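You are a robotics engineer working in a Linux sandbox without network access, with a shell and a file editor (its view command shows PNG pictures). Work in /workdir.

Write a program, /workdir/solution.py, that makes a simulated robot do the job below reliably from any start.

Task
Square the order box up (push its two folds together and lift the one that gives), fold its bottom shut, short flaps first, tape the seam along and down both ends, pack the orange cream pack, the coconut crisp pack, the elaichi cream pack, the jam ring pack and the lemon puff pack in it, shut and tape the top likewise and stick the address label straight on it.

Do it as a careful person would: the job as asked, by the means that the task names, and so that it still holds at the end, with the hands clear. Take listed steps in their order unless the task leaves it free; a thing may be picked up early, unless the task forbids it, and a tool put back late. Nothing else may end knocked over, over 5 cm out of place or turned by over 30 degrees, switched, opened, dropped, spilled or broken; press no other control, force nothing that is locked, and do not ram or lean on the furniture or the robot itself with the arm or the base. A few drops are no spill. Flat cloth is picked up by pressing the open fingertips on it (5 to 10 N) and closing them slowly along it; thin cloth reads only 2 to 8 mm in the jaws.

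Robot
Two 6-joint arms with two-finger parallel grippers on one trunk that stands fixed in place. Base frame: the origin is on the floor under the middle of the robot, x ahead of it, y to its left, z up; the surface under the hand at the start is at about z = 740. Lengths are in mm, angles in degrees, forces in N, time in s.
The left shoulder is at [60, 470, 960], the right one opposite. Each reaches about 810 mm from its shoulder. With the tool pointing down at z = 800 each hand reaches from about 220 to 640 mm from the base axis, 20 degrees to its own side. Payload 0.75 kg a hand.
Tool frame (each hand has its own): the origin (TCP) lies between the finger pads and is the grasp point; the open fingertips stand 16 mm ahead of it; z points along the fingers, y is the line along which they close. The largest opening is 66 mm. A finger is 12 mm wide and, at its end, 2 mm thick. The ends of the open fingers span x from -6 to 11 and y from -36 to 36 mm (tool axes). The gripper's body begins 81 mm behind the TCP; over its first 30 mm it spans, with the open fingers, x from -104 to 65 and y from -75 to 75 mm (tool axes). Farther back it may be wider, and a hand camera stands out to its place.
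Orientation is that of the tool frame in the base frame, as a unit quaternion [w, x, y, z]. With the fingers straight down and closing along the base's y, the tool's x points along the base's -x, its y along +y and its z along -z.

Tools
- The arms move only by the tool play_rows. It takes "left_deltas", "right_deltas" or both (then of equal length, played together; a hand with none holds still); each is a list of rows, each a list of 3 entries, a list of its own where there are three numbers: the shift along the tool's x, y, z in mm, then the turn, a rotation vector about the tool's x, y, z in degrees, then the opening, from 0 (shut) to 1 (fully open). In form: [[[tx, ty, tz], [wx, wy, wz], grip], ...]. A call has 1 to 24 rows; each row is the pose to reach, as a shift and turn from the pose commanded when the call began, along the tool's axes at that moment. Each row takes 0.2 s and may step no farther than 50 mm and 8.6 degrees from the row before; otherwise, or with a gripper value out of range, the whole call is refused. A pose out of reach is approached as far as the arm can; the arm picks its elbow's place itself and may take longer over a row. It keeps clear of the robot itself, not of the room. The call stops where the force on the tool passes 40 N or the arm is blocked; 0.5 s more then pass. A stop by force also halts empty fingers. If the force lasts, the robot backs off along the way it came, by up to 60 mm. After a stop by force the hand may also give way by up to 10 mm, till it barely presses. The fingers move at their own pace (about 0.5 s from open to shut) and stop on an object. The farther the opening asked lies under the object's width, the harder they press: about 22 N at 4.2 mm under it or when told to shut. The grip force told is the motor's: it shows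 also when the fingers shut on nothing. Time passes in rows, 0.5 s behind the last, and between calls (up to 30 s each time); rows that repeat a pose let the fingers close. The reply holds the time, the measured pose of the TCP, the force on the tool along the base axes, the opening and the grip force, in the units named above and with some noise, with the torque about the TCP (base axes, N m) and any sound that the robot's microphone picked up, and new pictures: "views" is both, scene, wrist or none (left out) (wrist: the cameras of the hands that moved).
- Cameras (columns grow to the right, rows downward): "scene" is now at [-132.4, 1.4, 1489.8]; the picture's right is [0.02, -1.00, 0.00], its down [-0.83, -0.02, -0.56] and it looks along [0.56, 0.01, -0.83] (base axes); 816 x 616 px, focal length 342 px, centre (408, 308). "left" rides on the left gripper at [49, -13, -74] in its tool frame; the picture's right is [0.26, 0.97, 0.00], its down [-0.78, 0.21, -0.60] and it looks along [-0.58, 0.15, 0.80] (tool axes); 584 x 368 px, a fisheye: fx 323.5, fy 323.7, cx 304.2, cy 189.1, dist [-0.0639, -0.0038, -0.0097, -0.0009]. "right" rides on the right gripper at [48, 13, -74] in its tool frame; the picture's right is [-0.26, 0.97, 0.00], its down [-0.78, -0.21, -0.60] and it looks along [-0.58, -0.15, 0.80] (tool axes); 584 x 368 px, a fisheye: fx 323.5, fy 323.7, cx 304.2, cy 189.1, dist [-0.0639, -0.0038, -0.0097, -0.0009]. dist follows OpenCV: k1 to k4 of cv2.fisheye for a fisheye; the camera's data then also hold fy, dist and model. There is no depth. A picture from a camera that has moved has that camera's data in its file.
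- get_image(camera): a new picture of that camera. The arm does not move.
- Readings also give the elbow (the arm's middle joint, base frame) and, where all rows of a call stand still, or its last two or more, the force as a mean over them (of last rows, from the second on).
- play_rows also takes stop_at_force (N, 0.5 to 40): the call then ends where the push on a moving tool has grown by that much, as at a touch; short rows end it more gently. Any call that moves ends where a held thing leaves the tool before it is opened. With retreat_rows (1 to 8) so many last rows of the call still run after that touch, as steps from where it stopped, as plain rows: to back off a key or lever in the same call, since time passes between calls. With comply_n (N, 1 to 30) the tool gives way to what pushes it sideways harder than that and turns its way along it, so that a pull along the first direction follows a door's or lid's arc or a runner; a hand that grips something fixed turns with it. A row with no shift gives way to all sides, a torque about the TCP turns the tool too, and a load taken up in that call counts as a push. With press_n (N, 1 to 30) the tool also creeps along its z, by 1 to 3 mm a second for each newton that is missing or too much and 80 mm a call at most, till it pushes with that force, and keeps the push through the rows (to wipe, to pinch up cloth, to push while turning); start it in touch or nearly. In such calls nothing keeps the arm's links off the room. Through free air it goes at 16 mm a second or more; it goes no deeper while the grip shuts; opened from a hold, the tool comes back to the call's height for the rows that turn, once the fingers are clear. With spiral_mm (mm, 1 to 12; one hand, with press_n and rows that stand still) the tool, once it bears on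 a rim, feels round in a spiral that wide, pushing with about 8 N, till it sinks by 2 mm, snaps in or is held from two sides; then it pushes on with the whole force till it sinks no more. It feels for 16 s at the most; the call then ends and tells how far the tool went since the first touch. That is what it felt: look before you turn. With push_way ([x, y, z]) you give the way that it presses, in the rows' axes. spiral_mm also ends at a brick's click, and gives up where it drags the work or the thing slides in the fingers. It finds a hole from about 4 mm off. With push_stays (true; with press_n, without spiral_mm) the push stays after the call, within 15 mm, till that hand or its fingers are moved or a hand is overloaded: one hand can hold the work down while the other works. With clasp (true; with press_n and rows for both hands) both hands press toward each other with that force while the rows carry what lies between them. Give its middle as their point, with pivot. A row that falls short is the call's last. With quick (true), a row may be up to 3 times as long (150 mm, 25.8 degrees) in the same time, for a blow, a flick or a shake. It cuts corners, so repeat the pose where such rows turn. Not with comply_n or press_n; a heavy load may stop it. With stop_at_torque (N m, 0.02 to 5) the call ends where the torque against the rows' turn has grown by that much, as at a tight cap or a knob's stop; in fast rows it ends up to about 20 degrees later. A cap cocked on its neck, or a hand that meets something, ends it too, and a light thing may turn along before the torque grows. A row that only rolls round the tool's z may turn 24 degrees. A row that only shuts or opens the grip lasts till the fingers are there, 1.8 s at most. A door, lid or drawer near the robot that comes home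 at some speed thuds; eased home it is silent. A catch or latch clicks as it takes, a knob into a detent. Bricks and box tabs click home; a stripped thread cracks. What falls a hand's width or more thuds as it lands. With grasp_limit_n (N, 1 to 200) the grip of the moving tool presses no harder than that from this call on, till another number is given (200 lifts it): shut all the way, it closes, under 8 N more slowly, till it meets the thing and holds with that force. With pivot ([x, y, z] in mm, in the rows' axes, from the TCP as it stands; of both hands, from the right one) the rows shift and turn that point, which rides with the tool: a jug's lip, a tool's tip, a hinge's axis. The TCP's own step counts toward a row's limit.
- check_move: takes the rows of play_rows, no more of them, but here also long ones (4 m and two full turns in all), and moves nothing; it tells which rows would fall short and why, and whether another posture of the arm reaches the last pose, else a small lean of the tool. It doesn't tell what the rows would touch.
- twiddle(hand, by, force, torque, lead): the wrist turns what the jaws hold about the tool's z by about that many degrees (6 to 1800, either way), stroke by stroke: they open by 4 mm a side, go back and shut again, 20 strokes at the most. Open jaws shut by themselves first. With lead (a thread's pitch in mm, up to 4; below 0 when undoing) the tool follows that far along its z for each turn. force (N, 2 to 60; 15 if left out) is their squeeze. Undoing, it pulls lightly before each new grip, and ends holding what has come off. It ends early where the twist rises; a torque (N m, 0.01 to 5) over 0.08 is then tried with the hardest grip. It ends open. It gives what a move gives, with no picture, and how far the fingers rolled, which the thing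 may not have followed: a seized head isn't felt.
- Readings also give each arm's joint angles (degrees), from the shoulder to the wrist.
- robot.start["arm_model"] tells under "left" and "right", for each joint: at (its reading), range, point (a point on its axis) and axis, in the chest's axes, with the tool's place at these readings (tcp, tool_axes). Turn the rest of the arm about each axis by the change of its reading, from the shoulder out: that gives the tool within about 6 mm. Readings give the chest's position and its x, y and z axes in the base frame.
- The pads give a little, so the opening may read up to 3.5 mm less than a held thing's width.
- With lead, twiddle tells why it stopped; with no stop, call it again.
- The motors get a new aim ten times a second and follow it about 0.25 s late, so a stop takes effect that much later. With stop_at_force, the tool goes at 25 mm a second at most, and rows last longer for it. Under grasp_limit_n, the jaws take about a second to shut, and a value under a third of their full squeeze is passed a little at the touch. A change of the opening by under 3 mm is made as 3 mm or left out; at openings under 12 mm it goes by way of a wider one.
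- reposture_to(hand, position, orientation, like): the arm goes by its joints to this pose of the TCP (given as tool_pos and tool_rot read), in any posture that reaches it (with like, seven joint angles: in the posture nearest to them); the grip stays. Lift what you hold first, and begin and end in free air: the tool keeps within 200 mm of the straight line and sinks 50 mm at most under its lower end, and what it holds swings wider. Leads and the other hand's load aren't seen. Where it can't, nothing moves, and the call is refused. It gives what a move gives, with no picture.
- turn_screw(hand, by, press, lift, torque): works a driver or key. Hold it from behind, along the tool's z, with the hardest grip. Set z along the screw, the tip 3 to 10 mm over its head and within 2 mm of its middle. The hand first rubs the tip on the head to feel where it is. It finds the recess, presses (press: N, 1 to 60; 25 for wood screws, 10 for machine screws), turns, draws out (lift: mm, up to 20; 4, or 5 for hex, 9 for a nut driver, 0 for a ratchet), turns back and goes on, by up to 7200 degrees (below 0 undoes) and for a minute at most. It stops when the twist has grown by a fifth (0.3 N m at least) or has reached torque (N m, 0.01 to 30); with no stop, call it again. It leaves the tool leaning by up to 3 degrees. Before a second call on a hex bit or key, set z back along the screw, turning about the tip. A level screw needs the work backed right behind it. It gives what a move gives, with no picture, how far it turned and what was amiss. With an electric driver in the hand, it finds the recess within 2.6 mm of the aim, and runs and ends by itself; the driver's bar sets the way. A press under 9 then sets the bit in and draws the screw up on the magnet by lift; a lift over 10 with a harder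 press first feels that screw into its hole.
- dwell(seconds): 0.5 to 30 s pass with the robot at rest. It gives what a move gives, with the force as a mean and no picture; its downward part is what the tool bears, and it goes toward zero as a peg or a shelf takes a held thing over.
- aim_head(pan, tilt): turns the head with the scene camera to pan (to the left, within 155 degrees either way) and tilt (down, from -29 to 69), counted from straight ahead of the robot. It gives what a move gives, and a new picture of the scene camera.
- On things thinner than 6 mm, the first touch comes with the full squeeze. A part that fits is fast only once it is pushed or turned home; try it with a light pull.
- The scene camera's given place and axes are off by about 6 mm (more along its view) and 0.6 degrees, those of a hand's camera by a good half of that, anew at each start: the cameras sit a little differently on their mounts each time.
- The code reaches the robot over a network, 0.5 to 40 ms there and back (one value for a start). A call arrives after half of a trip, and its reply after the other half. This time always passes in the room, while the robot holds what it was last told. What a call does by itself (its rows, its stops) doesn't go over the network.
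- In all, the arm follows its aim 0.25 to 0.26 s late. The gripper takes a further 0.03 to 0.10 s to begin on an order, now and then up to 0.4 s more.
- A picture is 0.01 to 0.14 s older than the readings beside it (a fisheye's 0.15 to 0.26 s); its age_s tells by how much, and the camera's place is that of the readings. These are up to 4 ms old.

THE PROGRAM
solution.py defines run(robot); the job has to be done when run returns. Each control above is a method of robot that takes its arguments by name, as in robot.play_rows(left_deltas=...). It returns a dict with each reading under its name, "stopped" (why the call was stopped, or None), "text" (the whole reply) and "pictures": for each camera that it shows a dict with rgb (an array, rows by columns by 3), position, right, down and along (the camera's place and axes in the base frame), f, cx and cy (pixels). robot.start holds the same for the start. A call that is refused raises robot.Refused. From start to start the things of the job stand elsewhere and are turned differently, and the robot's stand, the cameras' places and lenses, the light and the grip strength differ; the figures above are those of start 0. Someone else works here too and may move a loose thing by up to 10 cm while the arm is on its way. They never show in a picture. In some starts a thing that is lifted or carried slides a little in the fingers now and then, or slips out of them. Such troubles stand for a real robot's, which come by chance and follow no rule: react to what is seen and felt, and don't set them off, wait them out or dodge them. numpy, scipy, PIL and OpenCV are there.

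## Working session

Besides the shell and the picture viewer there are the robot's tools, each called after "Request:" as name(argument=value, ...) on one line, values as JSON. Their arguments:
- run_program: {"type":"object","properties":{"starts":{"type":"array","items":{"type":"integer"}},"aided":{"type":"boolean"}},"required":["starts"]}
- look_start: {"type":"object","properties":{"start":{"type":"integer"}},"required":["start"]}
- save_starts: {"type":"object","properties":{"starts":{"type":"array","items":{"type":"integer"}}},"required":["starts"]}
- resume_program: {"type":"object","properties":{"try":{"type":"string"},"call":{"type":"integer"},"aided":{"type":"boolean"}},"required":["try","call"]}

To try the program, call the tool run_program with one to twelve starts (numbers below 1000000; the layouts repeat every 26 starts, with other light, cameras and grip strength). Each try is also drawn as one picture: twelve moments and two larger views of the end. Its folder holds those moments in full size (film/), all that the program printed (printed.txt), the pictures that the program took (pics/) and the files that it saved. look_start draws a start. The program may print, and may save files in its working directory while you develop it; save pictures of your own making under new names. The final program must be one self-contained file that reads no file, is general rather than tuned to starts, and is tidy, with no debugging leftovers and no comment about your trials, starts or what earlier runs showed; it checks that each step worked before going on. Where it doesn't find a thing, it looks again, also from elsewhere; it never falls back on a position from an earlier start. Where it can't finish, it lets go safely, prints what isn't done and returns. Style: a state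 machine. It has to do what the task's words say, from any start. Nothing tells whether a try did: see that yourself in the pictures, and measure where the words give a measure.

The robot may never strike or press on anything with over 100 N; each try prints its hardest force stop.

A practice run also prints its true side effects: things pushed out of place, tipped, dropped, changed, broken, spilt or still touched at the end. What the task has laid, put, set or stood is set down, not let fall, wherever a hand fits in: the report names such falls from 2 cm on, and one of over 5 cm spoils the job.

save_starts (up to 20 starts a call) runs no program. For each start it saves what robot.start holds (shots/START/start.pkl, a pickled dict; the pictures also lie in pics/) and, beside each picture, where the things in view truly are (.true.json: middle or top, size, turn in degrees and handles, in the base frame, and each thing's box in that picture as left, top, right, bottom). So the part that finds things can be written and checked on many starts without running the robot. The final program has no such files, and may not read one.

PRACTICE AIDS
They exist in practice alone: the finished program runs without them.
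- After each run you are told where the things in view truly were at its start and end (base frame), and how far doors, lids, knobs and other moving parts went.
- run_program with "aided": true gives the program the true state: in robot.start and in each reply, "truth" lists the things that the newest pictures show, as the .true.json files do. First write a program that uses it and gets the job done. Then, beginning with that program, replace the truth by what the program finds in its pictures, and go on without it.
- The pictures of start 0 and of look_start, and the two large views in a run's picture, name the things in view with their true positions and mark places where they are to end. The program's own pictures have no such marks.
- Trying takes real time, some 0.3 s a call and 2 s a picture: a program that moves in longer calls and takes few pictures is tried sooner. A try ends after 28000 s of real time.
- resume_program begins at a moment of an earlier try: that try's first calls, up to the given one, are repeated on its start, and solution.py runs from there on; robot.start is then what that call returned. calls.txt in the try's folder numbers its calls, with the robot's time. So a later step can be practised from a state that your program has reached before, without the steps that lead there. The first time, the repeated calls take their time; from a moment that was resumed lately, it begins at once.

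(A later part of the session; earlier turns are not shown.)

Request:
run_program(starts=[5], aided=true)

```text
start 5: the program ran to its end; ended at 10 s after 12 calls; force stops 0; side effects: none; picture: runs/003_start5/film.png
truly, at the start (base frame, mm): order box middle [420.0, 103.0, 742.0], turned -90.0 degrees; orange cream pack middle [312.0, 358.0, 766.0], turned -85.0 degrees; order box inside top [373.0, 103.0, 833.0], turned -90.0 degrees; coconut crisp pack middle [375.0, 368.0, 766.0], turned -88.0 degrees; elaichi cream pack middle [439.0, 366.0, 766.0], turned -84.0 degrees; jam ring pack middle [503.0, 376.0, 766.0], turned -87.0 degrees; lemon puff pack middle [567.0, 375.0, 766.0], turned -85.0 degrees; address label middle [637.0, -190.0, 815.0], turned -90.0 degrees; order box back bottom flap middle [322.0, -78.0, 752.0], turned to 0.0 degrees (shut 90.0, open 0.0); order box back wall middle [421.0, -77.0, 752.0], turned to 178.0 degrees (shut 90.0, open 0.0); order box front bottom flap middle [321.0, 102.0, 742.0], turned to 0.0 degrees (shut 90.0, open 0.0); order box left bottom flap middle [325.0, 142.0, 749.0], turned to 0.0 degrees (shut 90.0, open 0.0); order box left wall middle [420.0, 143.0, 749.0], turned to 2.0 degrees (shut 90.0, open 0.0); order box back top flap middle [520.0, -76.0, 752.0], turned to 0.0 degrees (shut 90.0, open 0.0); order box front top flap middle [519.0, 104.0, 742.0], turned to 0.0 degrees (shut 90.0, open 0.0); order tray middle [439.0, 369.0, 746.0], turned -86.0 degrees
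truly, at the end (base frame, mm): order box middle [420.0, 103.0, 742.0], turned -90.0 degrees; orange cream pack middle [312.0, 358.0, 766.0], turned -85.0 degrees; order box inside top [373.0, 103.0, 833.0], turned -90.0 degrees; coconut crisp pack middle [375.0, 368.0, 766.0], turned -88.0 degrees; elaichi cream pack middle [439.0, 366.0, 766.0], turned -84.0 degrees; jam ring pack middle [503.0, 376.0, 766.0], turned -87.0 degrees; lemon puff pack middle [567.0, 375.0, 766.0], turned -85.0 degrees; address label middle [637.0, -190.0, 815.0], turned -90.0 degrees; label feeder middle [663.0, -190.0, 777.0], turned -90.0 degrees; red tape gun middle [425.0, -276.0, 769.0], turned 6.0 degrees; order box back top flap middle [520.0, -76.0, 752.0], turned to 0.0 degrees (shut 90.0, open 0.0); order box left top flap middle [515.0, 144.0, 749.0], turned to 0.0 degrees (shut 90.0, open 0.0); order box front top flap middle [519.0, 104.0, 742.0], turned to 0.0 degrees (shut 90.0, open 0.0); order box back wall middle [421.0, -77.0, 752.0], turned to 178.0 degrees (shut 90.0, open 0.0); order box left wall middle [420.0, 143.0, 749.0], turned to 2.0 degrees (shut 90.0, open 0.0); order box leaflet middle [808.0, 150.0, 873.0], turned -90.0 degrees
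truly, parts that move: order box back bottom flap turns from 90 (shut) to 0 (open) degrees: 0 at the start, 0 to 0 on the way, 0 at the end; order box back wall turns from 90 (shut) to 0 (open) degrees: 178 at the start, 178 to 178 on the way, 178 at the end; order box front bottom flap turns from 90 (shut) to 0 (open) degrees: 0 at the start, 0 to 0 on the way, 0 at the end; order box left bottom flap turns from 90 (shut) to 0 (open) degrees: 0 at the start, 0 to 0 on the way, 0 at the end; order box left wall turns from 90 (shut) to 0 (open) degrees: 2 at the start, 2 to 2 on the way, 2 at the end; order box back top flap turns from 90 (shut) to 0 (open) degrees: 0 at the start, 0 to 0 on the way, 0 at the end; order box front top flap turns from 90 (shut) to 0 (open) degrees: 0 at the start, 0 to 0 on the way, 0 at the end; order box left top flap turns from 90 (shut) to 0 (open) degrees: 0 at the start, 0 to 0 on the way, 0 at the end
ame': 'orange cream pack', 'centre': [312.0, 358.0, 766.0], 'size': [135.0, 47.0, 44.0], 'yaw': -85.0, 'tilt': 0, 'foot_top_z': [744.0, 788.0]}, {'name': 'order box inside', 'top': [373.0, 103.0, 833.0], 'size': [248.0, 168.0], 'yaw': -90.0}, {'name': 'coconut crisp pack', 'centre': [375.0, 368.0, 766.0], 'size': [135.0, 47.0, 44.0], 'yaw': -88.0, 'tilt': 0, 'foot_top_z': [744.0, 788.0]}, {'name': 'elaichi cream pack', 'centre': [439.0, 366.0, 766.0], 'size': [135.0, 47.0, 44.0], 'yaw': -84.0, 'tilt': 0, 'foot_top_z': [744.0, 788.0]}, {'name': 'jam ring pack', 'centre': [503.0, 376.0, 766.0], 'size': [135.0, 47.0, 44.0], 'yaw': -87.0, 'tilt': 0, 'foot_top_z': [744.0, 788.0]}, {'name': 'lemon puff pack', 'centre': [567.0, 375.0, 766.0], 'size': [135.0, 47.0, 44.0], 'yaw': -85.0, 'tilt': 0, 'foot_top_z': [744.0, 788.0]}, {'name': 'address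 label', 'centre': [637.0, -190.0, 815.0], 'size': [76.0, 114.0, 0.0], 'yaw': -90.0, 'tilt': 0, 'foot_top_z': [814.0, 816.0]}, {'name': 'label feeder', 'centre': [663.0, -190.0, 777.0], 'size': [120.0, 118.0, 75.0], 'yaw': -90.0, 'tilt': 0, 'foot_top_z': [740.0, 815.0]}, {'name': 'red tape gun', 'centre': [425.0, -276.0, 769.0], 'size': [307.0, 125.0, 58.0], 'yaw': 6.0, 'tilt': 0, 'foot_top_z': [740.0, 798.0], 'handles': [[334.0, -303.0, 769.0]]}, {'name': 'order box back top flap', 'centre': [520.0, -76.0, 752.0], 'handles': [[557.0, -76.0, 752.0]], 'moves': 'turns', 'axis': [-0.01, 1.0, 0.0], 'pivot': [474.0, -77.0, 752.0], 'now': 0.0, 'shut_open': [90.0, 0.0]}, {'name': 'order box left top flap', 'centre': [515.0, 144.0, 749.0], 'handles': [[552.0, 144.0, 749.0]], 'moves': 'turns', 'axis': [-0.01, 1.0, -0.03], 'pivot': [469.0, 143.0, 749.0], 'now': 0.0, 'shut_open': [90.0, 0.0]}, {'name': 'order box front top flap', 'centre': [519.0, 104.0, 742.0], 'handles': [[556.0, 104.0, 742.0]], 'moves': 'turns', 'axis': [0.01, -1.0, 0.0], 'pivot': [473.0, 103.0, 742.0], 'now': 0.0, 'shut_open': [90.0, 0.0]}, {'name': 'order box back wall', 'centre': [421.0, -77.0, 752.0], 'moves': 'turns', 'axis': [-1.0, -0.01, 0.0], 'pivot': [422.0, -207.0, 750.0], 'now': 178.0, 'shut_open': [90.0, 0.0]}, {'name': 'order box left wall', 'centre': [420.0, 143.0, 749.0], 'moves': 'turns', 'axis': [-1.0, -0.01, 0.0], 'pivot': [420.0, 53.0, 750.0], 'now': 2.0, 'shut_open': [90.0, 0.0]}, {'name': 'order box leaflet', 'centre': [808.0, 150.0, 873.0], 'size': [420.0, 193.0, 265.0], 'yaw': -90.0, 'tilt': 0, 'foot_top_z': [740.0, 1005.0]}], 'pictures': {}}
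```

```bash
cd /workdir; ls -R runs/003_start5; cat runs/003_start5/calls.txt; cut -c1-330 runs/003_start5/printed.txt | grep -v "^left_\(wrist\|ft\|open\|finger\|elbow\)\|^right_\(wrist\|ft\|open\|finger\|elbow\)\|^chest" | head -90
```

```text
runs/003_start5:
calls.txt
film
film.png
pics
printed.txt
solution.py

runs/003_start5/film:
00_0s.png
01_0s.png
02_3s.png
03_3s.png
04_3s.png
05_8s.png
06_8s.png
07_10s.png
08_10s.png
09_10s.png
10_10s.png
11_10s.png

runs/003_start5/pics:
000_left.json
000_left.png
000_right.json
000_right.png
000_scene.json
000_scene.png
002_scene.json
002_scene.png
004_left.json
004_left.png
006_right.json
006_right.png
008_right.json
008_right.png
011_right.json
011_right.png
012_right.json
012_right.png
012_scene.json
012_scene.png
1 2.2 s reposture_to
2 3.3 s aim_head
3 4.9 s reposture_to
4 4.9 s get_image
5 6.3 s reposture_to
6 6.3 s get_image
7 7.4 s reposture_to
8 7.4 s get_image
9 8.5 s reposture_to
10 8.5 s get_image
11 10.0 s play_rows
12 10.1 s check_move
/workdir/runs/003_start5 ['.link', 'solution.py', 'printed.txt', 'pics'] True 3.13.15 (main, Aug  5 2026, 12:25:43) [GCC 15.3.0]
['Refused', 'start']
[{"name": "order box", "centre": [420.0, 103.0, 742.0], "size": [260.0, 106.0, 4.0], "yaw": -90.0, "tilt": 0, "foot_top_z": [740.0, 743.0]}, {"name": "orange cream pack", "centre": [312.0, 358.0, 766.0], "size": [135.0, 47.0, 44.0], "yaw": -85.0, "tilt": 0, "foot_top_z": [744.0, 788.0]}, {"name": "order box inside", "top": [373.
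time: 2.2
left_tool_pos: [359.3, 453.5, 1012.4]
left_tool_rot: [-0.007, 0.0, 1.0, 0.002]
left_joint angles: [3.3, -9.8, 0.0, 110.2, -0.2, 80.5, 3.3]
right_tool_pos: [330.5, -398.9, 1045.1]
right_tool_rot: [-0.01, -0.001, 1.0, -0.004]
right_joint angles: [14.8, -14.0, 0.0, 107.9, -0.1, 87.4, 14.7]
head pan, tilt: [8.7, 42.4]
time: 3.3
left_tool_pos: [359.3, 453.5, 1012.3]
left_tool_rot: [-0.007, 0.0, 1.0, 0.002]
left_joint angles: [3.3, -9.8, 0.0, 110.2, -0.2, 80.5, 3.3]
right_tool_pos: [330.5, -398.9, 1044.9]
right_tool_rot: [-0.01, -0.001, 1.0, -0.004]
right_joint angles: [14.8, -14.0, 0.0, 108.0, -0.1, 87.3, 14.6]
head pan, tilt: [0.1, 48.0]
dict_keys(['stopped', 'text', 'time', 'left_tool_pos', 'left_tool_rot', 'left_wrist_force', 'left_ft_torque', 'left_opening', 'left_finger_force', 'left_joint angles', 'left_elbow', 'right_tool_pos', 'right_tool_rot', 'right_wrist_force', 'right_ft_torque', 'right_opening', 'right_finger_force', 'right_joint angles', 'right_elbo
[{"name": "order box", "centre": [420.0, 103.0, 742.0], "size": [260.0, 106.0, 4.0], "yaw": -90.0, "tilt": 0, "foot_top_z": [740.0, 743.0]}, {"name": "orange cream pack", "centre": [312.0, 358.0, 766.0], "size": [135.0, 47.0, 44.0], "yaw": -85.0, "tilt": 0, "foot_top_z": [744.0, 788.0]}, {"name": "order box inside", "top": [373.
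time: 4.9
left_tool_pos: [554.0, 150.7, 948.3]
left_tool_rot: [0.246, 0.005, 0.969, 0.006]
left_joint angles: [38.9, 33.8, 0.0, 66.2, -20.9, 59.2, 45.7]
right_tool_pos: [330.4, -399.1, 1044.8]
right_tool_rot: [-0.01, -0.001, 1.0, -0.004]
right_joint angles: [14.7, -14.1, 0.0, 108.0, -0.1, 87.3, 14.6]
head pan, tilt: [0.1, 48.0]
taken
time: 6.3
left_tool_pos: [554.9, 150.6, 949.4]
left_tool_rot: [0.248, 0.005, 0.969, 0.006]
left_joint angles: [38.8, 33.9, 0.0, 66.0, -21.0, 59.1, 45.8]
right_tool_pos: [415.4, -263.5, 894.8]
right_tool_rot: [-0.009, -0.003, 1.0, -0.008]
right_joint angles: [30.3, 17.6, 0.0, 98.9, -0.2, 65.0, 29.9]
head pan, tilt: [0.1, 48.0]
time: 7.4
left_tool_pos: [555.1, 150.6, 949.5]
left_tool_rot: [0.248, 0.004, 0.969, 0.006]
left_joint angles: [38.8, 33.9, 0.0, 65.9, -21.0, 59.1, 45.8]
right_tool_pos: [495.9, -261.9, 863.5]
right_tool_rot: [-0.008, 0.001, 1.0, -0.005]
right_joint angles: [25.6, 32.4, 0.0, 80.8, -0.2, 67.9, 25.6]
head pan, tilt: [0.1, 48.0]
time: 8.5
left_tool_pos: [555.3, 150.6, 949.6]
left_tool_rot: [0.249, 0.004, 0.969, 0.005]
left_joint angles: [38.8, 33.9, 0.0, 65.9, -21.0, 59.1, 45.8]
right_tool_pos: [574.1, -192.4, 870.6]
right_tool_rot: [0.134, -0.001, 0.991, -0.006]
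right_joint angles: [31.2, 43.2, 0.0, 61.3, -9.5, 63.0, 34.5]
head pan, tilt: [0.1, 48.0]
time: 10.0
left_tool_pos: [555.6, 150.4, 949.6]
left_tool_rot: [0.249, 0.004, 0.969, 0.005]
left_mean force: [-2.68, 2.18, -0.24]
left_joint angles: [38.8, 33.9, 0.0, 65.8, -21.0, 59.1, 45.8]
right_tool_pos: [571.2, -194.8, 874.1]
right_tool_rot: [0.125, 0.001, 0.992, -0.012]
right_mean force: [2.32, 1.41, -1.4]
right_joint angles: [31.3, 43.1, 0.0, 60.7, -9.5, 65.0, 34.5]
right joints allow a turn about the tool's z of: [140.0, -210.0]
head pan, tilt: [0.1, 48.0]
{'stopped': None, 'text': 'right hand would fall short: row 2 (row 2: the arm is stretched; short by 438.0 mm and 0.0 degrees; no clear posture reaches the last pose from here)', 'right hand would fall short': 'row 2 (row 2: the arm is stretched; short by 438.0 mm and 0.0 degrees; no clear posture reaches the last pose from here
```

View /workdir/runs/003_start5/film.png

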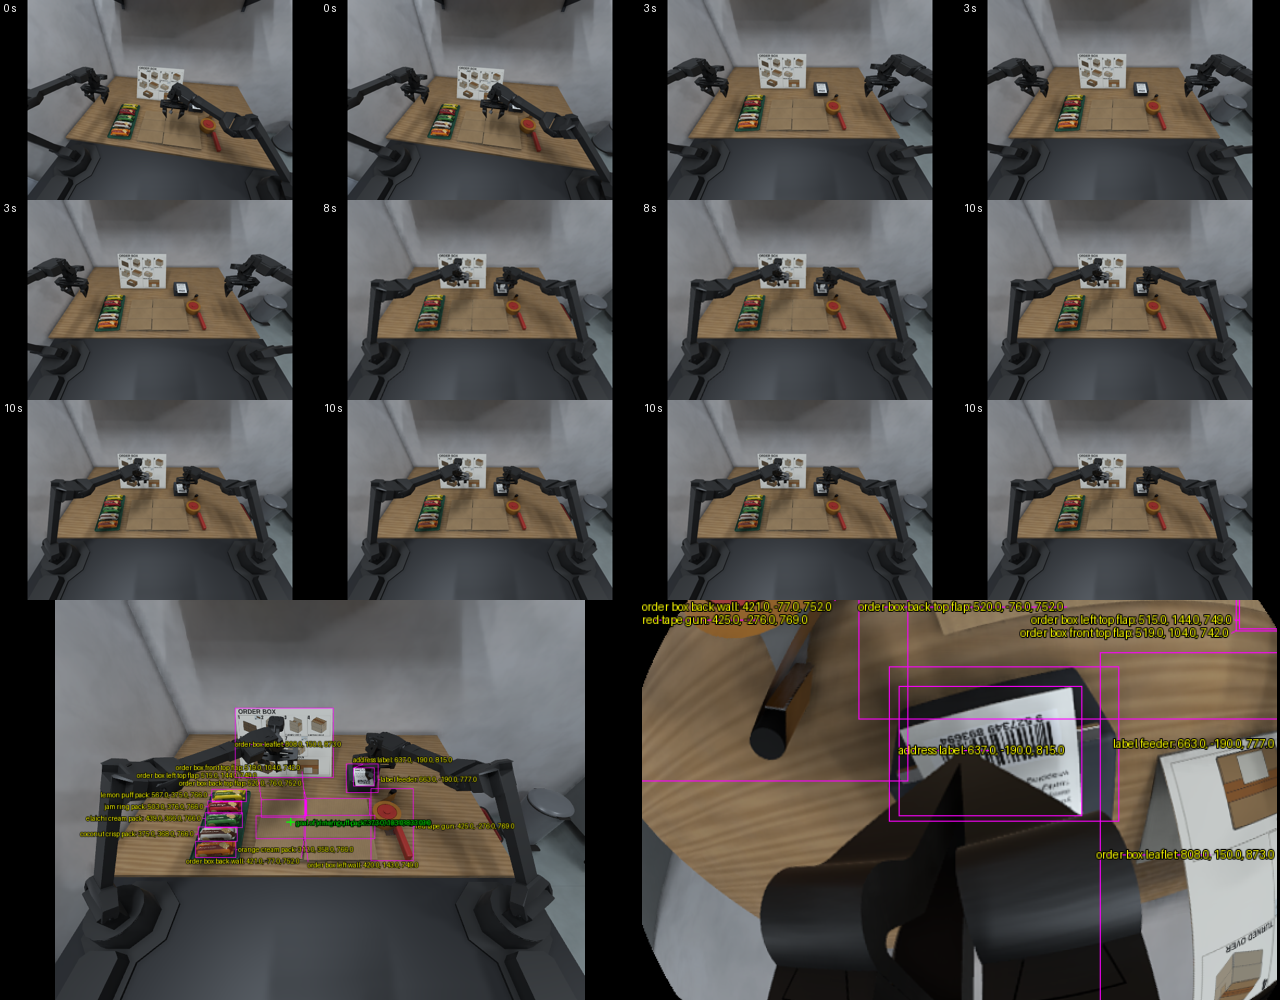

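```bash
cd /workdir; cat > tools_m.py <<'E'
#!/usr/bin/env python3
"""montage: tools_m.py out cols scale file[:x0,y0,x1,y1][@r] ..."""
import sys,cv2,numpy as np,os
out,cols,sc=sys.argv[1],int(sys.argv[2]),float(sys.argv[3])
ims=[]
for a in sys.argv[4:]:
    rot=a.endswith('@r'); a=a.replace('@r','')
    crop=None
    if ':' in a: a,c=a.split(':'); crop=[int(v) for v in c.split(',')]
    im=cv2.imread(a)
    if im is None: print('missing',a); continue
    if crop: im=im[crop[1]:crop[3],crop[0]:crop[2]]
    if rot: im=im[::-1,::-1]
    im=cv2.resize(im,None,fx=sc,fy=sc,interpolation=cv2.INTER_CUBIC if sc>1 else cv2.INTER_AREA)
    g=float(os.environ.get('G',1))
    if g!=1: im=(255*(im/255.)**(1/g)).astype(np.uint8)
    cv2.putText(im,os.path.basename(a)[:-4],(3,14),0,0.5,(0,255,255),1)
    ims.append(im)
h=max(i.shape[0] for i in ims); w=max(i.shape[1] for i in ims)
rows=(len(ims)+cols-1)//cols
M=np.zeros((rows*h,cols*w,3),np.uint8)
for k,i in enumerate(ims): M[k//cols*h:k//cols*h+i.shape[0],k%cols*w:k%cols*w+i.shape[1]]=i
cv2.imwrite(out,M); print(M.shape)
E
chmod +x tools_m.py; P=runs/003_start5/pics; G=1.3 ./tools_m.py tmp/m.png 2 1.3 $P/004_left.png@r $P/006_right.png@r $P/008_right.png@r $P/011_right.png@r
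```

```text
(956, 1518, 3)
```

View /workdir/tmp/m.png

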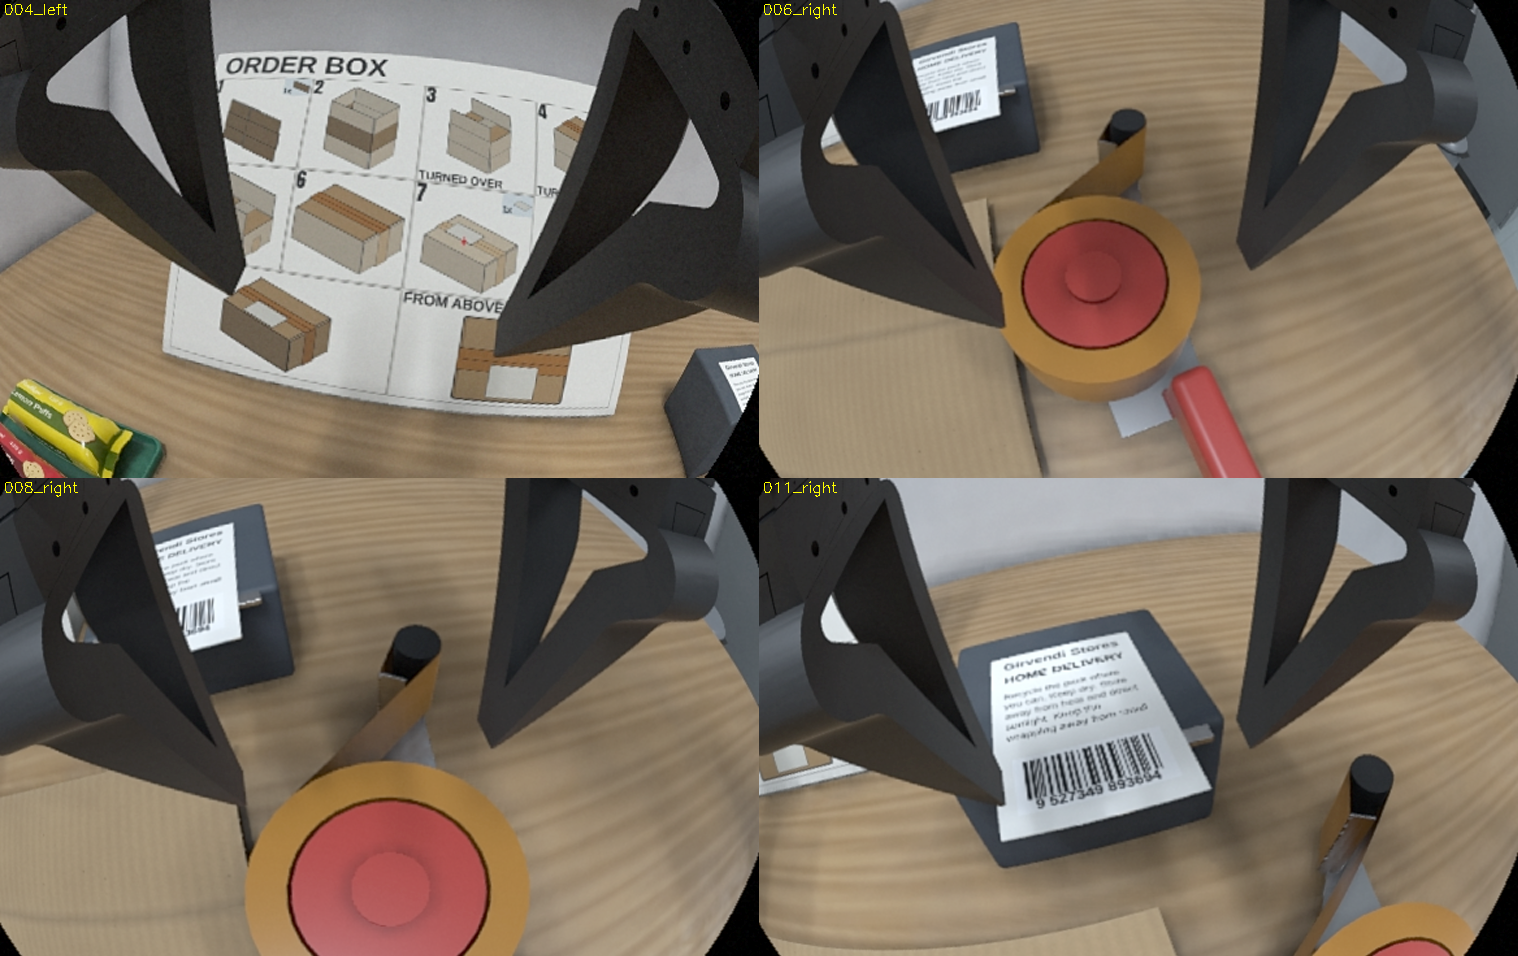

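```bash
cd /workdir
cat > dev.py <<'E'
import numpy as np, pickle, json, os, sys
from scipy.spatial.transform import Rotation as Rot
np.set_printoptions(precision=1,suppress=True,linewidth=200)
def unit(v): v=np.array(v,float); return v/np.linalg.norm(v)
def quat(R):
    q=Rot.from_matrix(R).as_quat(); return [float(q[3]),float(q[0]),float(q[1]),float(q[2])]
def mat(q): return Rot.from_quat([q[1],q[2],q[3],q[0]]).as_matrix()
def rv(v): return Rot.from_rotvec(np.radians(v)).as_matrix()
def rvec(R): return np.degrees(Rot.from_matrix(R).as_rotvec())
def frame(z,y):
    z=unit(z); y=np.array(y,float); y=unit(y-z*(y@z))
    return np.column_stack([np.cross(y,z),y,z])
def framex(z,x):
    z=unit(z); x=np.array(x,float); x=unit(x-z*(x@z))
    return np.column_stack([x,np.cross(z,x),z])
class Log:
    """wraps robot, logs replies"""
    def __init__(s,robot):
        s.robot=robot; s.Refused=robot.Refused; s.start=robot.start; s.n=0; s.log=[]; s.last=robot.start
    def __getattr__(s,name):
        def f(**k):
            r=getattr(s.robot,name)(**k); s.n+=1
            if 'left_tool_pos' in r: s.last=r
            s.log.append((s.n,name,k,{a:b for a,b in r.items() if a not in('pictures',)}))
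            pickle.dump(s.log,open('log.pkl','wb'))
            return r
        return f
E
cat > solution.py <<'E'
import sys; sys.path.insert(0,'/workdir')
from dev import *
def run(robot):
    robot=Log(robot)
    robot.play_rows(left_deltas=[[[0,0,0],[0,0,0],1]],right_deltas=[[[0,0,0],[0,0,0],1]])
    def look(hand,target,direction,dist,up=(0,0,1)):
        # camera looks along direction at the target, picture upside down (camera below fingers)
        s=-1 if hand=='left' else 1
        cam=np.array([48.5,13*s,-74]); al=unit([-0.58,-0.15*s,0.8]); dn=unit([-0.78,-0.21*s,-0.6])
        Rc=frame(al,dn); Rw=frame(direction,up)
        R=Rw@Rc.T
        p=np.array(target)-unit(direction)*dist-R@cam
        try:
            r=robot.reposture_to(hand=hand,position=p.tolist(),orientation=quat(R))
            print(robot.n,p,r[hand+'_tool_pos'],r['stopped'])
            robot.get_image(camera=hand)
        except robot.Refused as e: print('refused',e)
    look('left',[808,150,873],[1,0,-0.15],380)
    look('left',[790,150,800],[1,0,-0.35],260)
    robot.reposture_to(hand='left',position=[330,400,1050],orientation=quat(frame([0,0,-1],[0,1,0])))
    look('right',[430,-280,790],[0,0,-1],300,up=[1,0,0])
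    look('right',[540,-265,790],[0,0,-1],170,up=[1,0,0])
    look('right',[540,-265,770],[0,1,-1.2],200,up=[1,0,0])
    look('right',[430,-280,770],[0,1,-1.2],260,up=[1,0,0])
    look('right',[540,-265,770],[0,-1,-1.5],190,up=[1,0,0])
    look('right',[430,-280,770],[0,-1,-1.5],240,up=[1,0,0])
    look('right',[620,-190,800],[1,1,-1.0],200,up=[1,0,0])
    look('right',[620,-190,800],[0.3,1,-0.7],220,up=[1,0,0])
E

```

```text
(no output)
```

Request:
run_program(starts=[5], aided=true)

```text
start 5: the program ran to its end; ended at 14 s after 19 calls; force stops 0; side effects: none; picture: runs/004_start5/film.png
truly, at the start (base frame, mm): order box middle [420.0, 103.0, 742.0], turned -90.0 degrees; orange cream pack middle [312.0, 358.0, 766.0], turned -85.0 degrees; order box inside top [373.0, 103.0, 833.0], turned -90.0 degrees; coconut crisp pack middle [375.0, 368.0, 766.0], turned -88.0 degrees; elaichi cream pack middle [439.0, 366.0, 766.0], turned -84.0 degrees; jam ring pack middle [503.0, 376.0, 766.0], turned -87.0 degrees; lemon puff pack middle [567.0, 375.0, 766.0], turned -85.0 degrees; address label middle [637.0, -190.0, 815.0], turned -90.0 degrees; order box back bottom flap middle [322.0, -78.0, 752.0], turned to 0.0 degrees (shut 90.0, open 0.0); order box back wall middle [421.0, -77.0, 752.0], turned to 178.0 degrees (shut 90.0, open 0.0); order box front bottom flap middle [321.0, 102.0, 742.0], turned to 0.0 degrees (shut 90.0, open 0.0); order box left bottom flap middle [325.0, 142.0, 749.0], turned to 0.0 degrees (shut 90.0, open 0.0); order box left wall middle [420.0, 143.0, 749.0], turned to 2.0 degrees (shut 90.0, open 0.0); order box back top flap middle [520.0, -76.0, 752.0], turned to 0.0 degrees (shut 90.0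, open 0.0); order box front top flap middle [519.0, 104.0, 742.0], turned to 0.0 degrees (shut 90.0, open 0.0); order tray middle [439.0, 369.0, 746.0], turned -86.0 degrees
truly, at the end (base frame, mm): orange cream pack middle [312.0, 358.0, 766.0], turned -85.0 degrees; order box inside top [373.0, 103.0, 833.0], turned -90.0 degrees; coconut crisp pack middle [375.0, 368.0, 766.0], turned -88.0 degrees; elaichi cream pack middle [439.0, 366.0, 766.0], turned -84.0 degrees; jam ring pack middle [503.0, 376.0, 766.0], turned -87.0 degrees; lemon puff pack middle [567.0, 375.0, 766.0], turned -85.0 degrees; address label middle [637.0, -190.0, 815.0], turned -90.0 degrees; label feeder middle [663.0, -190.0, 777.0], turned -90.0 degrees; red tape gun middle [425.0, -276.0, 769.0], turned 6.0 degrees; order box right top flap middle [517.0, -117.0, 745.0], turned to -0.0 degrees (shut 90.0, open 0.0); order box back top flap middle [520.0, -76.0, 752.0], turned to 0.0 degrees (shut 90.0, open 0.0); order box back wall middle [421.0, -77.0, 752.0], turned to 178.0 degrees (shut 90.0, open 0.0); order tray middle [439.0, 369.0, 746.0], turned -86.0 degrees; order box right bottom flap middle [327.0, -118.0, 745.0], turned to -0.0 degrees (shut 90.0, open 0.0); order box back bottom flap middle [322.0, -78.0, 752.0], turned to 0.0 degrees (shut 90.0, open 0.0); order box left bottom flap middle [325.0, 142.0, 749.0], turned to 0.0 degrees (shut 90.0, open 0.0)
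truly, parts that move: order box back bottom flap turns from 90 (shut) to 0 (open) degrees: 0 at the start, 0 to 0 on the way, 0 at the end; order box back wall turns from 90 (shut) to 0 (open) degrees: 178 at the start, 178 to 178 on the way, 178 at the end; order box front bottom flap turns from 90 (shut) to 0 (open) degrees: 0 at the start, 0 to 0 on the way, 0 at the end; order box left bottom flap turns from 90 (shut) to 0 (open) degrees: 0 at the start, 0 to 0 on the way, 0 at the end; order box left wall turns from 90 (shut) to 0 (open) degrees: 2 at the start, 2 to 2 on the way, 2 at the end; order box back top flap turns from 90 (shut) to 0 (open) degrees: 0 at the start, 0 to 0 on the way, 0 at the end; order box front top flap turns from 90 (shut) to 0 (open) degrees: 0 at the start, 0 to 0 on the way, 0 at the end; order box left top flap turns from 90 (shut) to 0 (open) degrees: 0 at the start, 0 to 0 on the way, 0 at the end
2 [519.9 150.5 912. ] [514.9, 154.2, 902.7] None
4 [627.5 150.5 852.5] [623.3, 153.4, 841.6] None
7 [ 425.8 -280.5 1000.7] [428.5, -281.1, 984.8] None
refused it found no way there; nothing moved
9 [ 535.8 -336.2  854.7] [532.5, -339.3, 848.0] None
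11 [ 425.8 -389.6  900.8] [423.6, -388.7, 888.9] None
refused it found no way there; nothing moved
refused it found no way there; nothing moved
13 [ 552.7 -252.5  861.9] [546.7, -254.4, 853.9] None
15 [ 584.8 -293.4  871.8] [580.3, -293.6, 863.6] None
```

```bash
cd /workdir; P=runs/004_start5/pics; ls $P | grep png | tr '\n' ' '; G=1.2 ./tools_m.py tmp/m.png 2 1.3 $(ls $P/0*_{left,right}.png | grep -v 000_ | sort | sed 's/$/@r/')
```

```text
000_left.png 000_right.png 000_scene.png 003_left.png 005_left.png 009_right.png 012_right.png 014_right.png 019_right.png 021_right.png (1912, 1518, 3)
```

View /workdir/tmp/m.png

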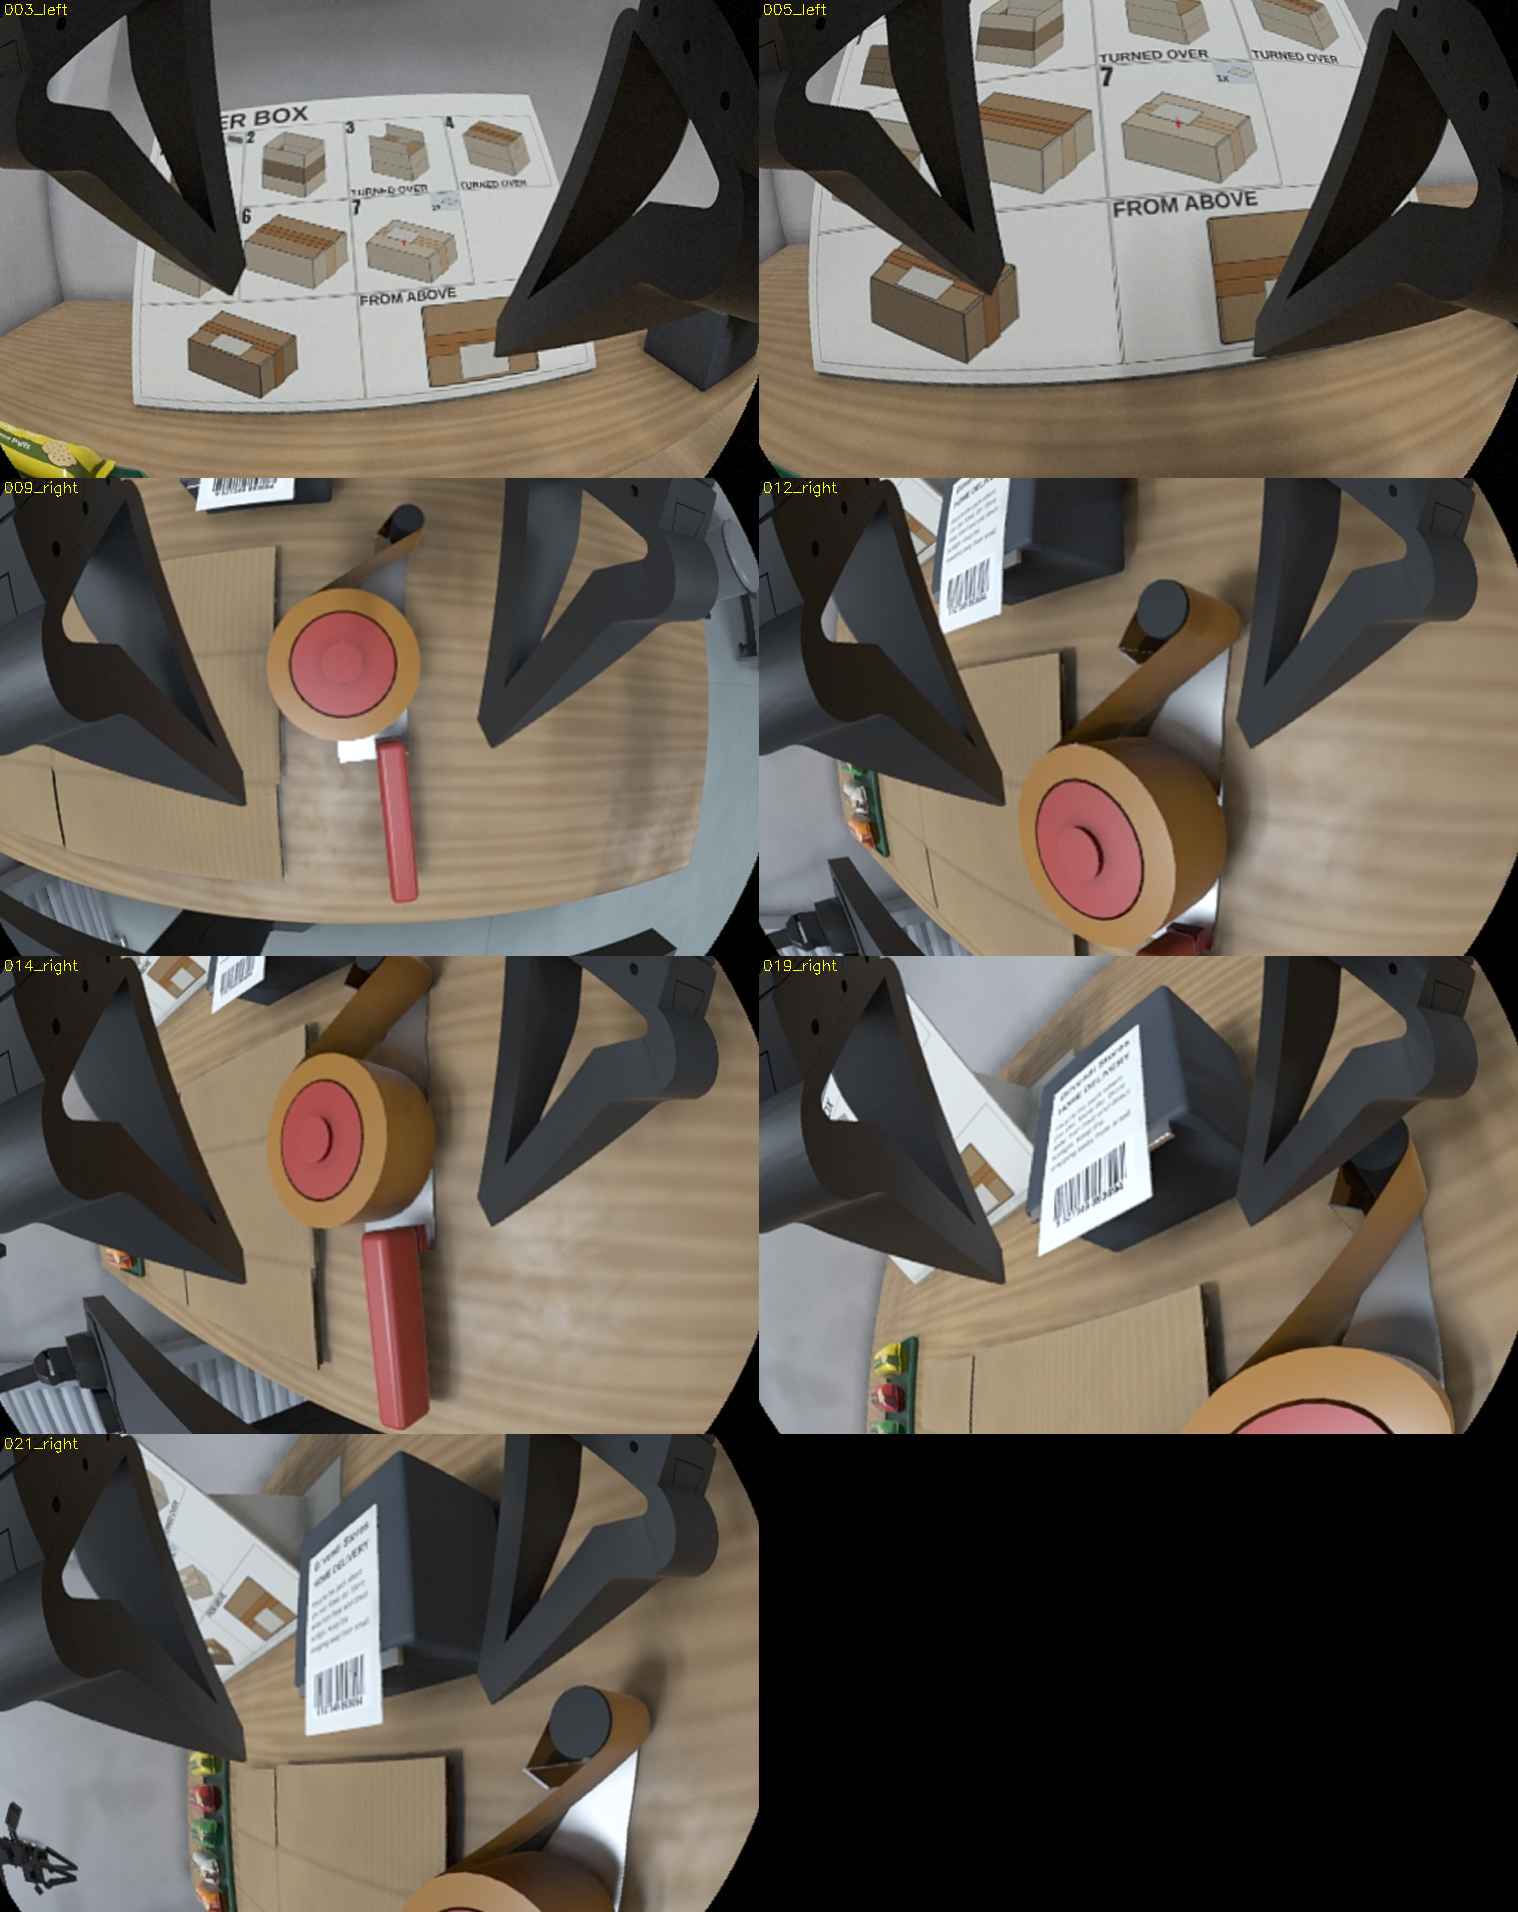

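```bash
cd /workdir; cat > cams.py <<'E'
import numpy as np, json, pickle
from scipy.optimize import least_squares
from dev import *
class Cam:
    def __init__(s,d):
        s.p=np.array(d['position'],float); R=np.column_stack([d['right'],d['down'],d['along']]).astype(float)
        u,_,vt=np.linalg.svd(R); s.R=u@vt
        s.f=np.array([d['f'],d.get('fy',d['f'])]); s.c=np.array([d['cx'],d['cy']],float); s.k=None if d.get('dist') is None else np.array(d['dist'])
        s.rgb=d.get('rgb')
    def moved(s,x):
        import copy; c=copy.copy(s); c.p=s.p+x[:3]; c.R=rv(x[3:6])@s.R; return c
    def proj(s,P):
        q=(np.asarray(P,float)-s.p)@s.R
        if s.k is None: return q[...,:2]/q[...,2:3]*s.f+s.c
        r=np.hypot(q[...,0],q[...,1])+1e-12; t=np.arctan2(r,q[...,2]); t2=t*t
        td=t*(1+t2*(s.k[0]+t2*(s.k[1]+t2*(s.k[2]+t2*s.k[3]))))
        return q[...,:2]*(td/r)[...,None]*s.f+s.c
    def ray(s,uv):
        m=(np.asarray(uv,float)-s.c)/s.f
        if s.k is None: q=np.concatenate([m,np.ones_like(m[...,:1])],-1)
        else:
            td=np.linalg.norm(m,axis=-1)+1e-12; t=td.copy()
            for _ in range(12):
                t2=t*t; t=td/(1+t2*(s.k[0]+t2*(s.k[1]+t2*(s.k[2]+t2*s.k[3]))))
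            q=np.concatenate([m*(np.sin(t)/td)[...,None],np.cos(t)[...,None]],-1)
        d=q@s.R.T; return d/np.linalg.norm(d,axis=-1,keepdims=True)
    def onz(s,uv,z):
        d=s.ray(uv); return s.p+d*((z-s.p[2])/d[...,2])[...,None]
def corners(t):
    a=np.array([[i,j,k] for i in(-.5,.5) for j in(-.5,.5) for k in(-.5,.5)])*t['size']
    return a@rv([0,0,t['yaw']]).T+t['centre']
def fit_boxes(cam,things,shape,verbose=False):
    T=[t for t in things if 'box' in t and 'size' in t and 'centre' in t and t.get('tilt',0)==0 and ('pack' in t['name'] or t['name'] in('address label','label feeder'))]
    if not T: return None
    B=np.array([t['box'] for t in T],float); C=np.array([corners(t) for t in T])
    ok=(B>2)&(B<np.array([shape[1],shape[0]]*2)-2); ok&=ok.all(1)[:,None]
    def res(x):
        u=cam.moved(x).proj(C); r=(np.concatenate([u.min(1),u.max(1)],1)-B)[ok]
        return np.concatenate([r,x[:3]/20,x[3:]/10])
    o=least_squares(res,np.zeros(6),loss='soft_l1')
    if verbose: print(o.fun[:-6].reshape(-1,4))
    return o.x,np.sqrt(np.mean(o.fun[:-6]**2)) if ok.any() else -1,ok.sum()
E
cat > tmp/a.py <<'E'
import sys; sys.path.insert(0,'/workdir')
from cams import *
for i in range(8):
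    s=pickle.load(open(f'shots/{i}/start.pkl','rb'))
    for c in('scene','left'):
        cam=Cam(s['pictures'][c]); th=json.load(open(f'shots/{i}/pics/000_{c}.true.json'))['things']
        print(i,c,fit_boxes(cam,th,cam.rgb.shape,i==0), cam.f,cam.c,cam.k)
E
python3 tmp/a.py 2>&1 | cut -c1-220; ls runs/004_start5/pics | head -30
```

```text
[[-3.3 -3.2  4.1  2.6]
 [-1.1 -2.5  4.6  3.2]
 [-2.  -1.   3.2  3.3]
 [-1.  -0.9  4.9  4.1]
 [ 0.9 -0.9  3.6  4.2]
 [-2.8 -6.7 -2.4  0.1]]
0 scene (array([ -3.1, -48.7,   4.8,   1.6,   0.7,   1.5]), np.float64(3.183078144091097), np.int64(24)) [341.8 341.8] [408. 308.] None
[[-0.8  0.7 -2.   1.3]
 [ 1.   0.1  2.7 -0.8]
 [-4.5  0.2  4.6 -0.3]
 [-2.4 -1.4  1.1  0. ]]
0 left (array([ -3.3, -84.2,  15.2,   9.7,   1.4,   3.8]), np.float64(2.025753268693974), np.int64(16)) [323.5 323.7] [304.2 189.1] [-0.1 -0.  -0.  -0. ]
1 scene (array([ 83.8, -80.6,  86.8,   1.7,   6.9,   3.1]), np.float64(2.589115821749811), np.int64(24)) [375.9 375.9] [408. 308.] None
1 left (array([ 13.6, -30.9,  28.5,   3.1,   3.8,  -1.2]), np.float64(1.9629704419189704), np.int64(12)) [323.5 323.7] [304.2 189.1] [-0.1 -0.  -0.  -0. ]
2 scene (array([ 64.3, -80.2,  79.8,   2. ,   4.8,   2.6]), np.float64(3.491286511698309), np.int64(24)) [399.3 399.3] [408. 308.] None
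2 left (array([ 10.2, -32.4,  28.4,   3.8,   4. ,  -1.5]), np.float64(3.7633592101024558), np.int64(20)) [323.5 323.7] [304.2 189.1] [-0.1 -0.  -0.  -0. ]
3 scene (array([ -11.5, -111.3,  -13.2,    5.8,    0.2,    2.2]), np.float64(3.686736199435946), np.int64(24)) [376.4 376.4] [408. 308.] None
3 left (array([   6.6, -116. ,   -3.2,   12.3,    3.3,    2.5]), np.float64(1.8214361851696659), np.int64(20)) [323.5 323.7] [304.2 189.1] [-0.1 -0.  -0.  -0. ]
4 scene (array([-11.6, -36.2,   4. ,   2. ,   0. ,  -0. ]), np.float64(2.9450620899886406), np.int64(24)) [376.1 376.1] [408. 308.] None
4 left (array([ 15.3, -48.5,  21.8,  12.2,   5. ,  -0.3]), np.float64(2.3340052260465005), np.int64(16)) [323.5 323.7] [304.2 189.1] [-0.1 -0.  -0.  -0. ]
5 scene (array([ -0.6, -36.4,  24.2,   1.2,   0.5,   0.5]), np.float64(4.434956850613287), np.int64(24)) [367.2 367.2] [408. 308.] None
5 left (array([ 8.4,  3.3, 37.8,  5. ,  2. , -6.1]), np.float64(12.074381720059908), np.int64(12)) [323.5 323.7] [304.2 189.1] [-0.1 -0.  -0.  -0. ]
6 scene (array([ -7. , -17.8,   5.9,   2.4,   0.3,  -0.5]), np.float64(3.230320207126945), np.int64(24)) [387.6 387.6] [408. 308.] None
6 left (array([ 11.3, -24. ,  14.2,   8.3,   1.2,  -2.1]), np.float64(3.3441269495438712), np.int64(20)) [323.5 323.7] [304.2 189.1] [-0.1 -0.  -0.  -0. ]
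7 scene (array([ -7.7, -71.8,   2.2,   4.7,   0.1,   0.7]), np.float64(3.229791042213926), np.int64(24)) [323. 323.] [408. 308.] None
7 left (array([  3. , -41. ,  25.4,   9.1,   1.1,   0.2]), np.float64(4.2552474094534825), np.int64(16)) [323.5 323.7] [304.2 189.1] [-0.1 -0.  -0.  -0. ]
000_left.json
000_left.png
000_right.json
000_right.png
000_scene.json
000_scene.png
003_left.json
003_left.png
005_left.json
005_left.png
009_right.json
009_right.png
012_right.json
012_right.png
014_right.json
014_right.png
019_right.json
019_right.png
021_right.json
021_right.png
```

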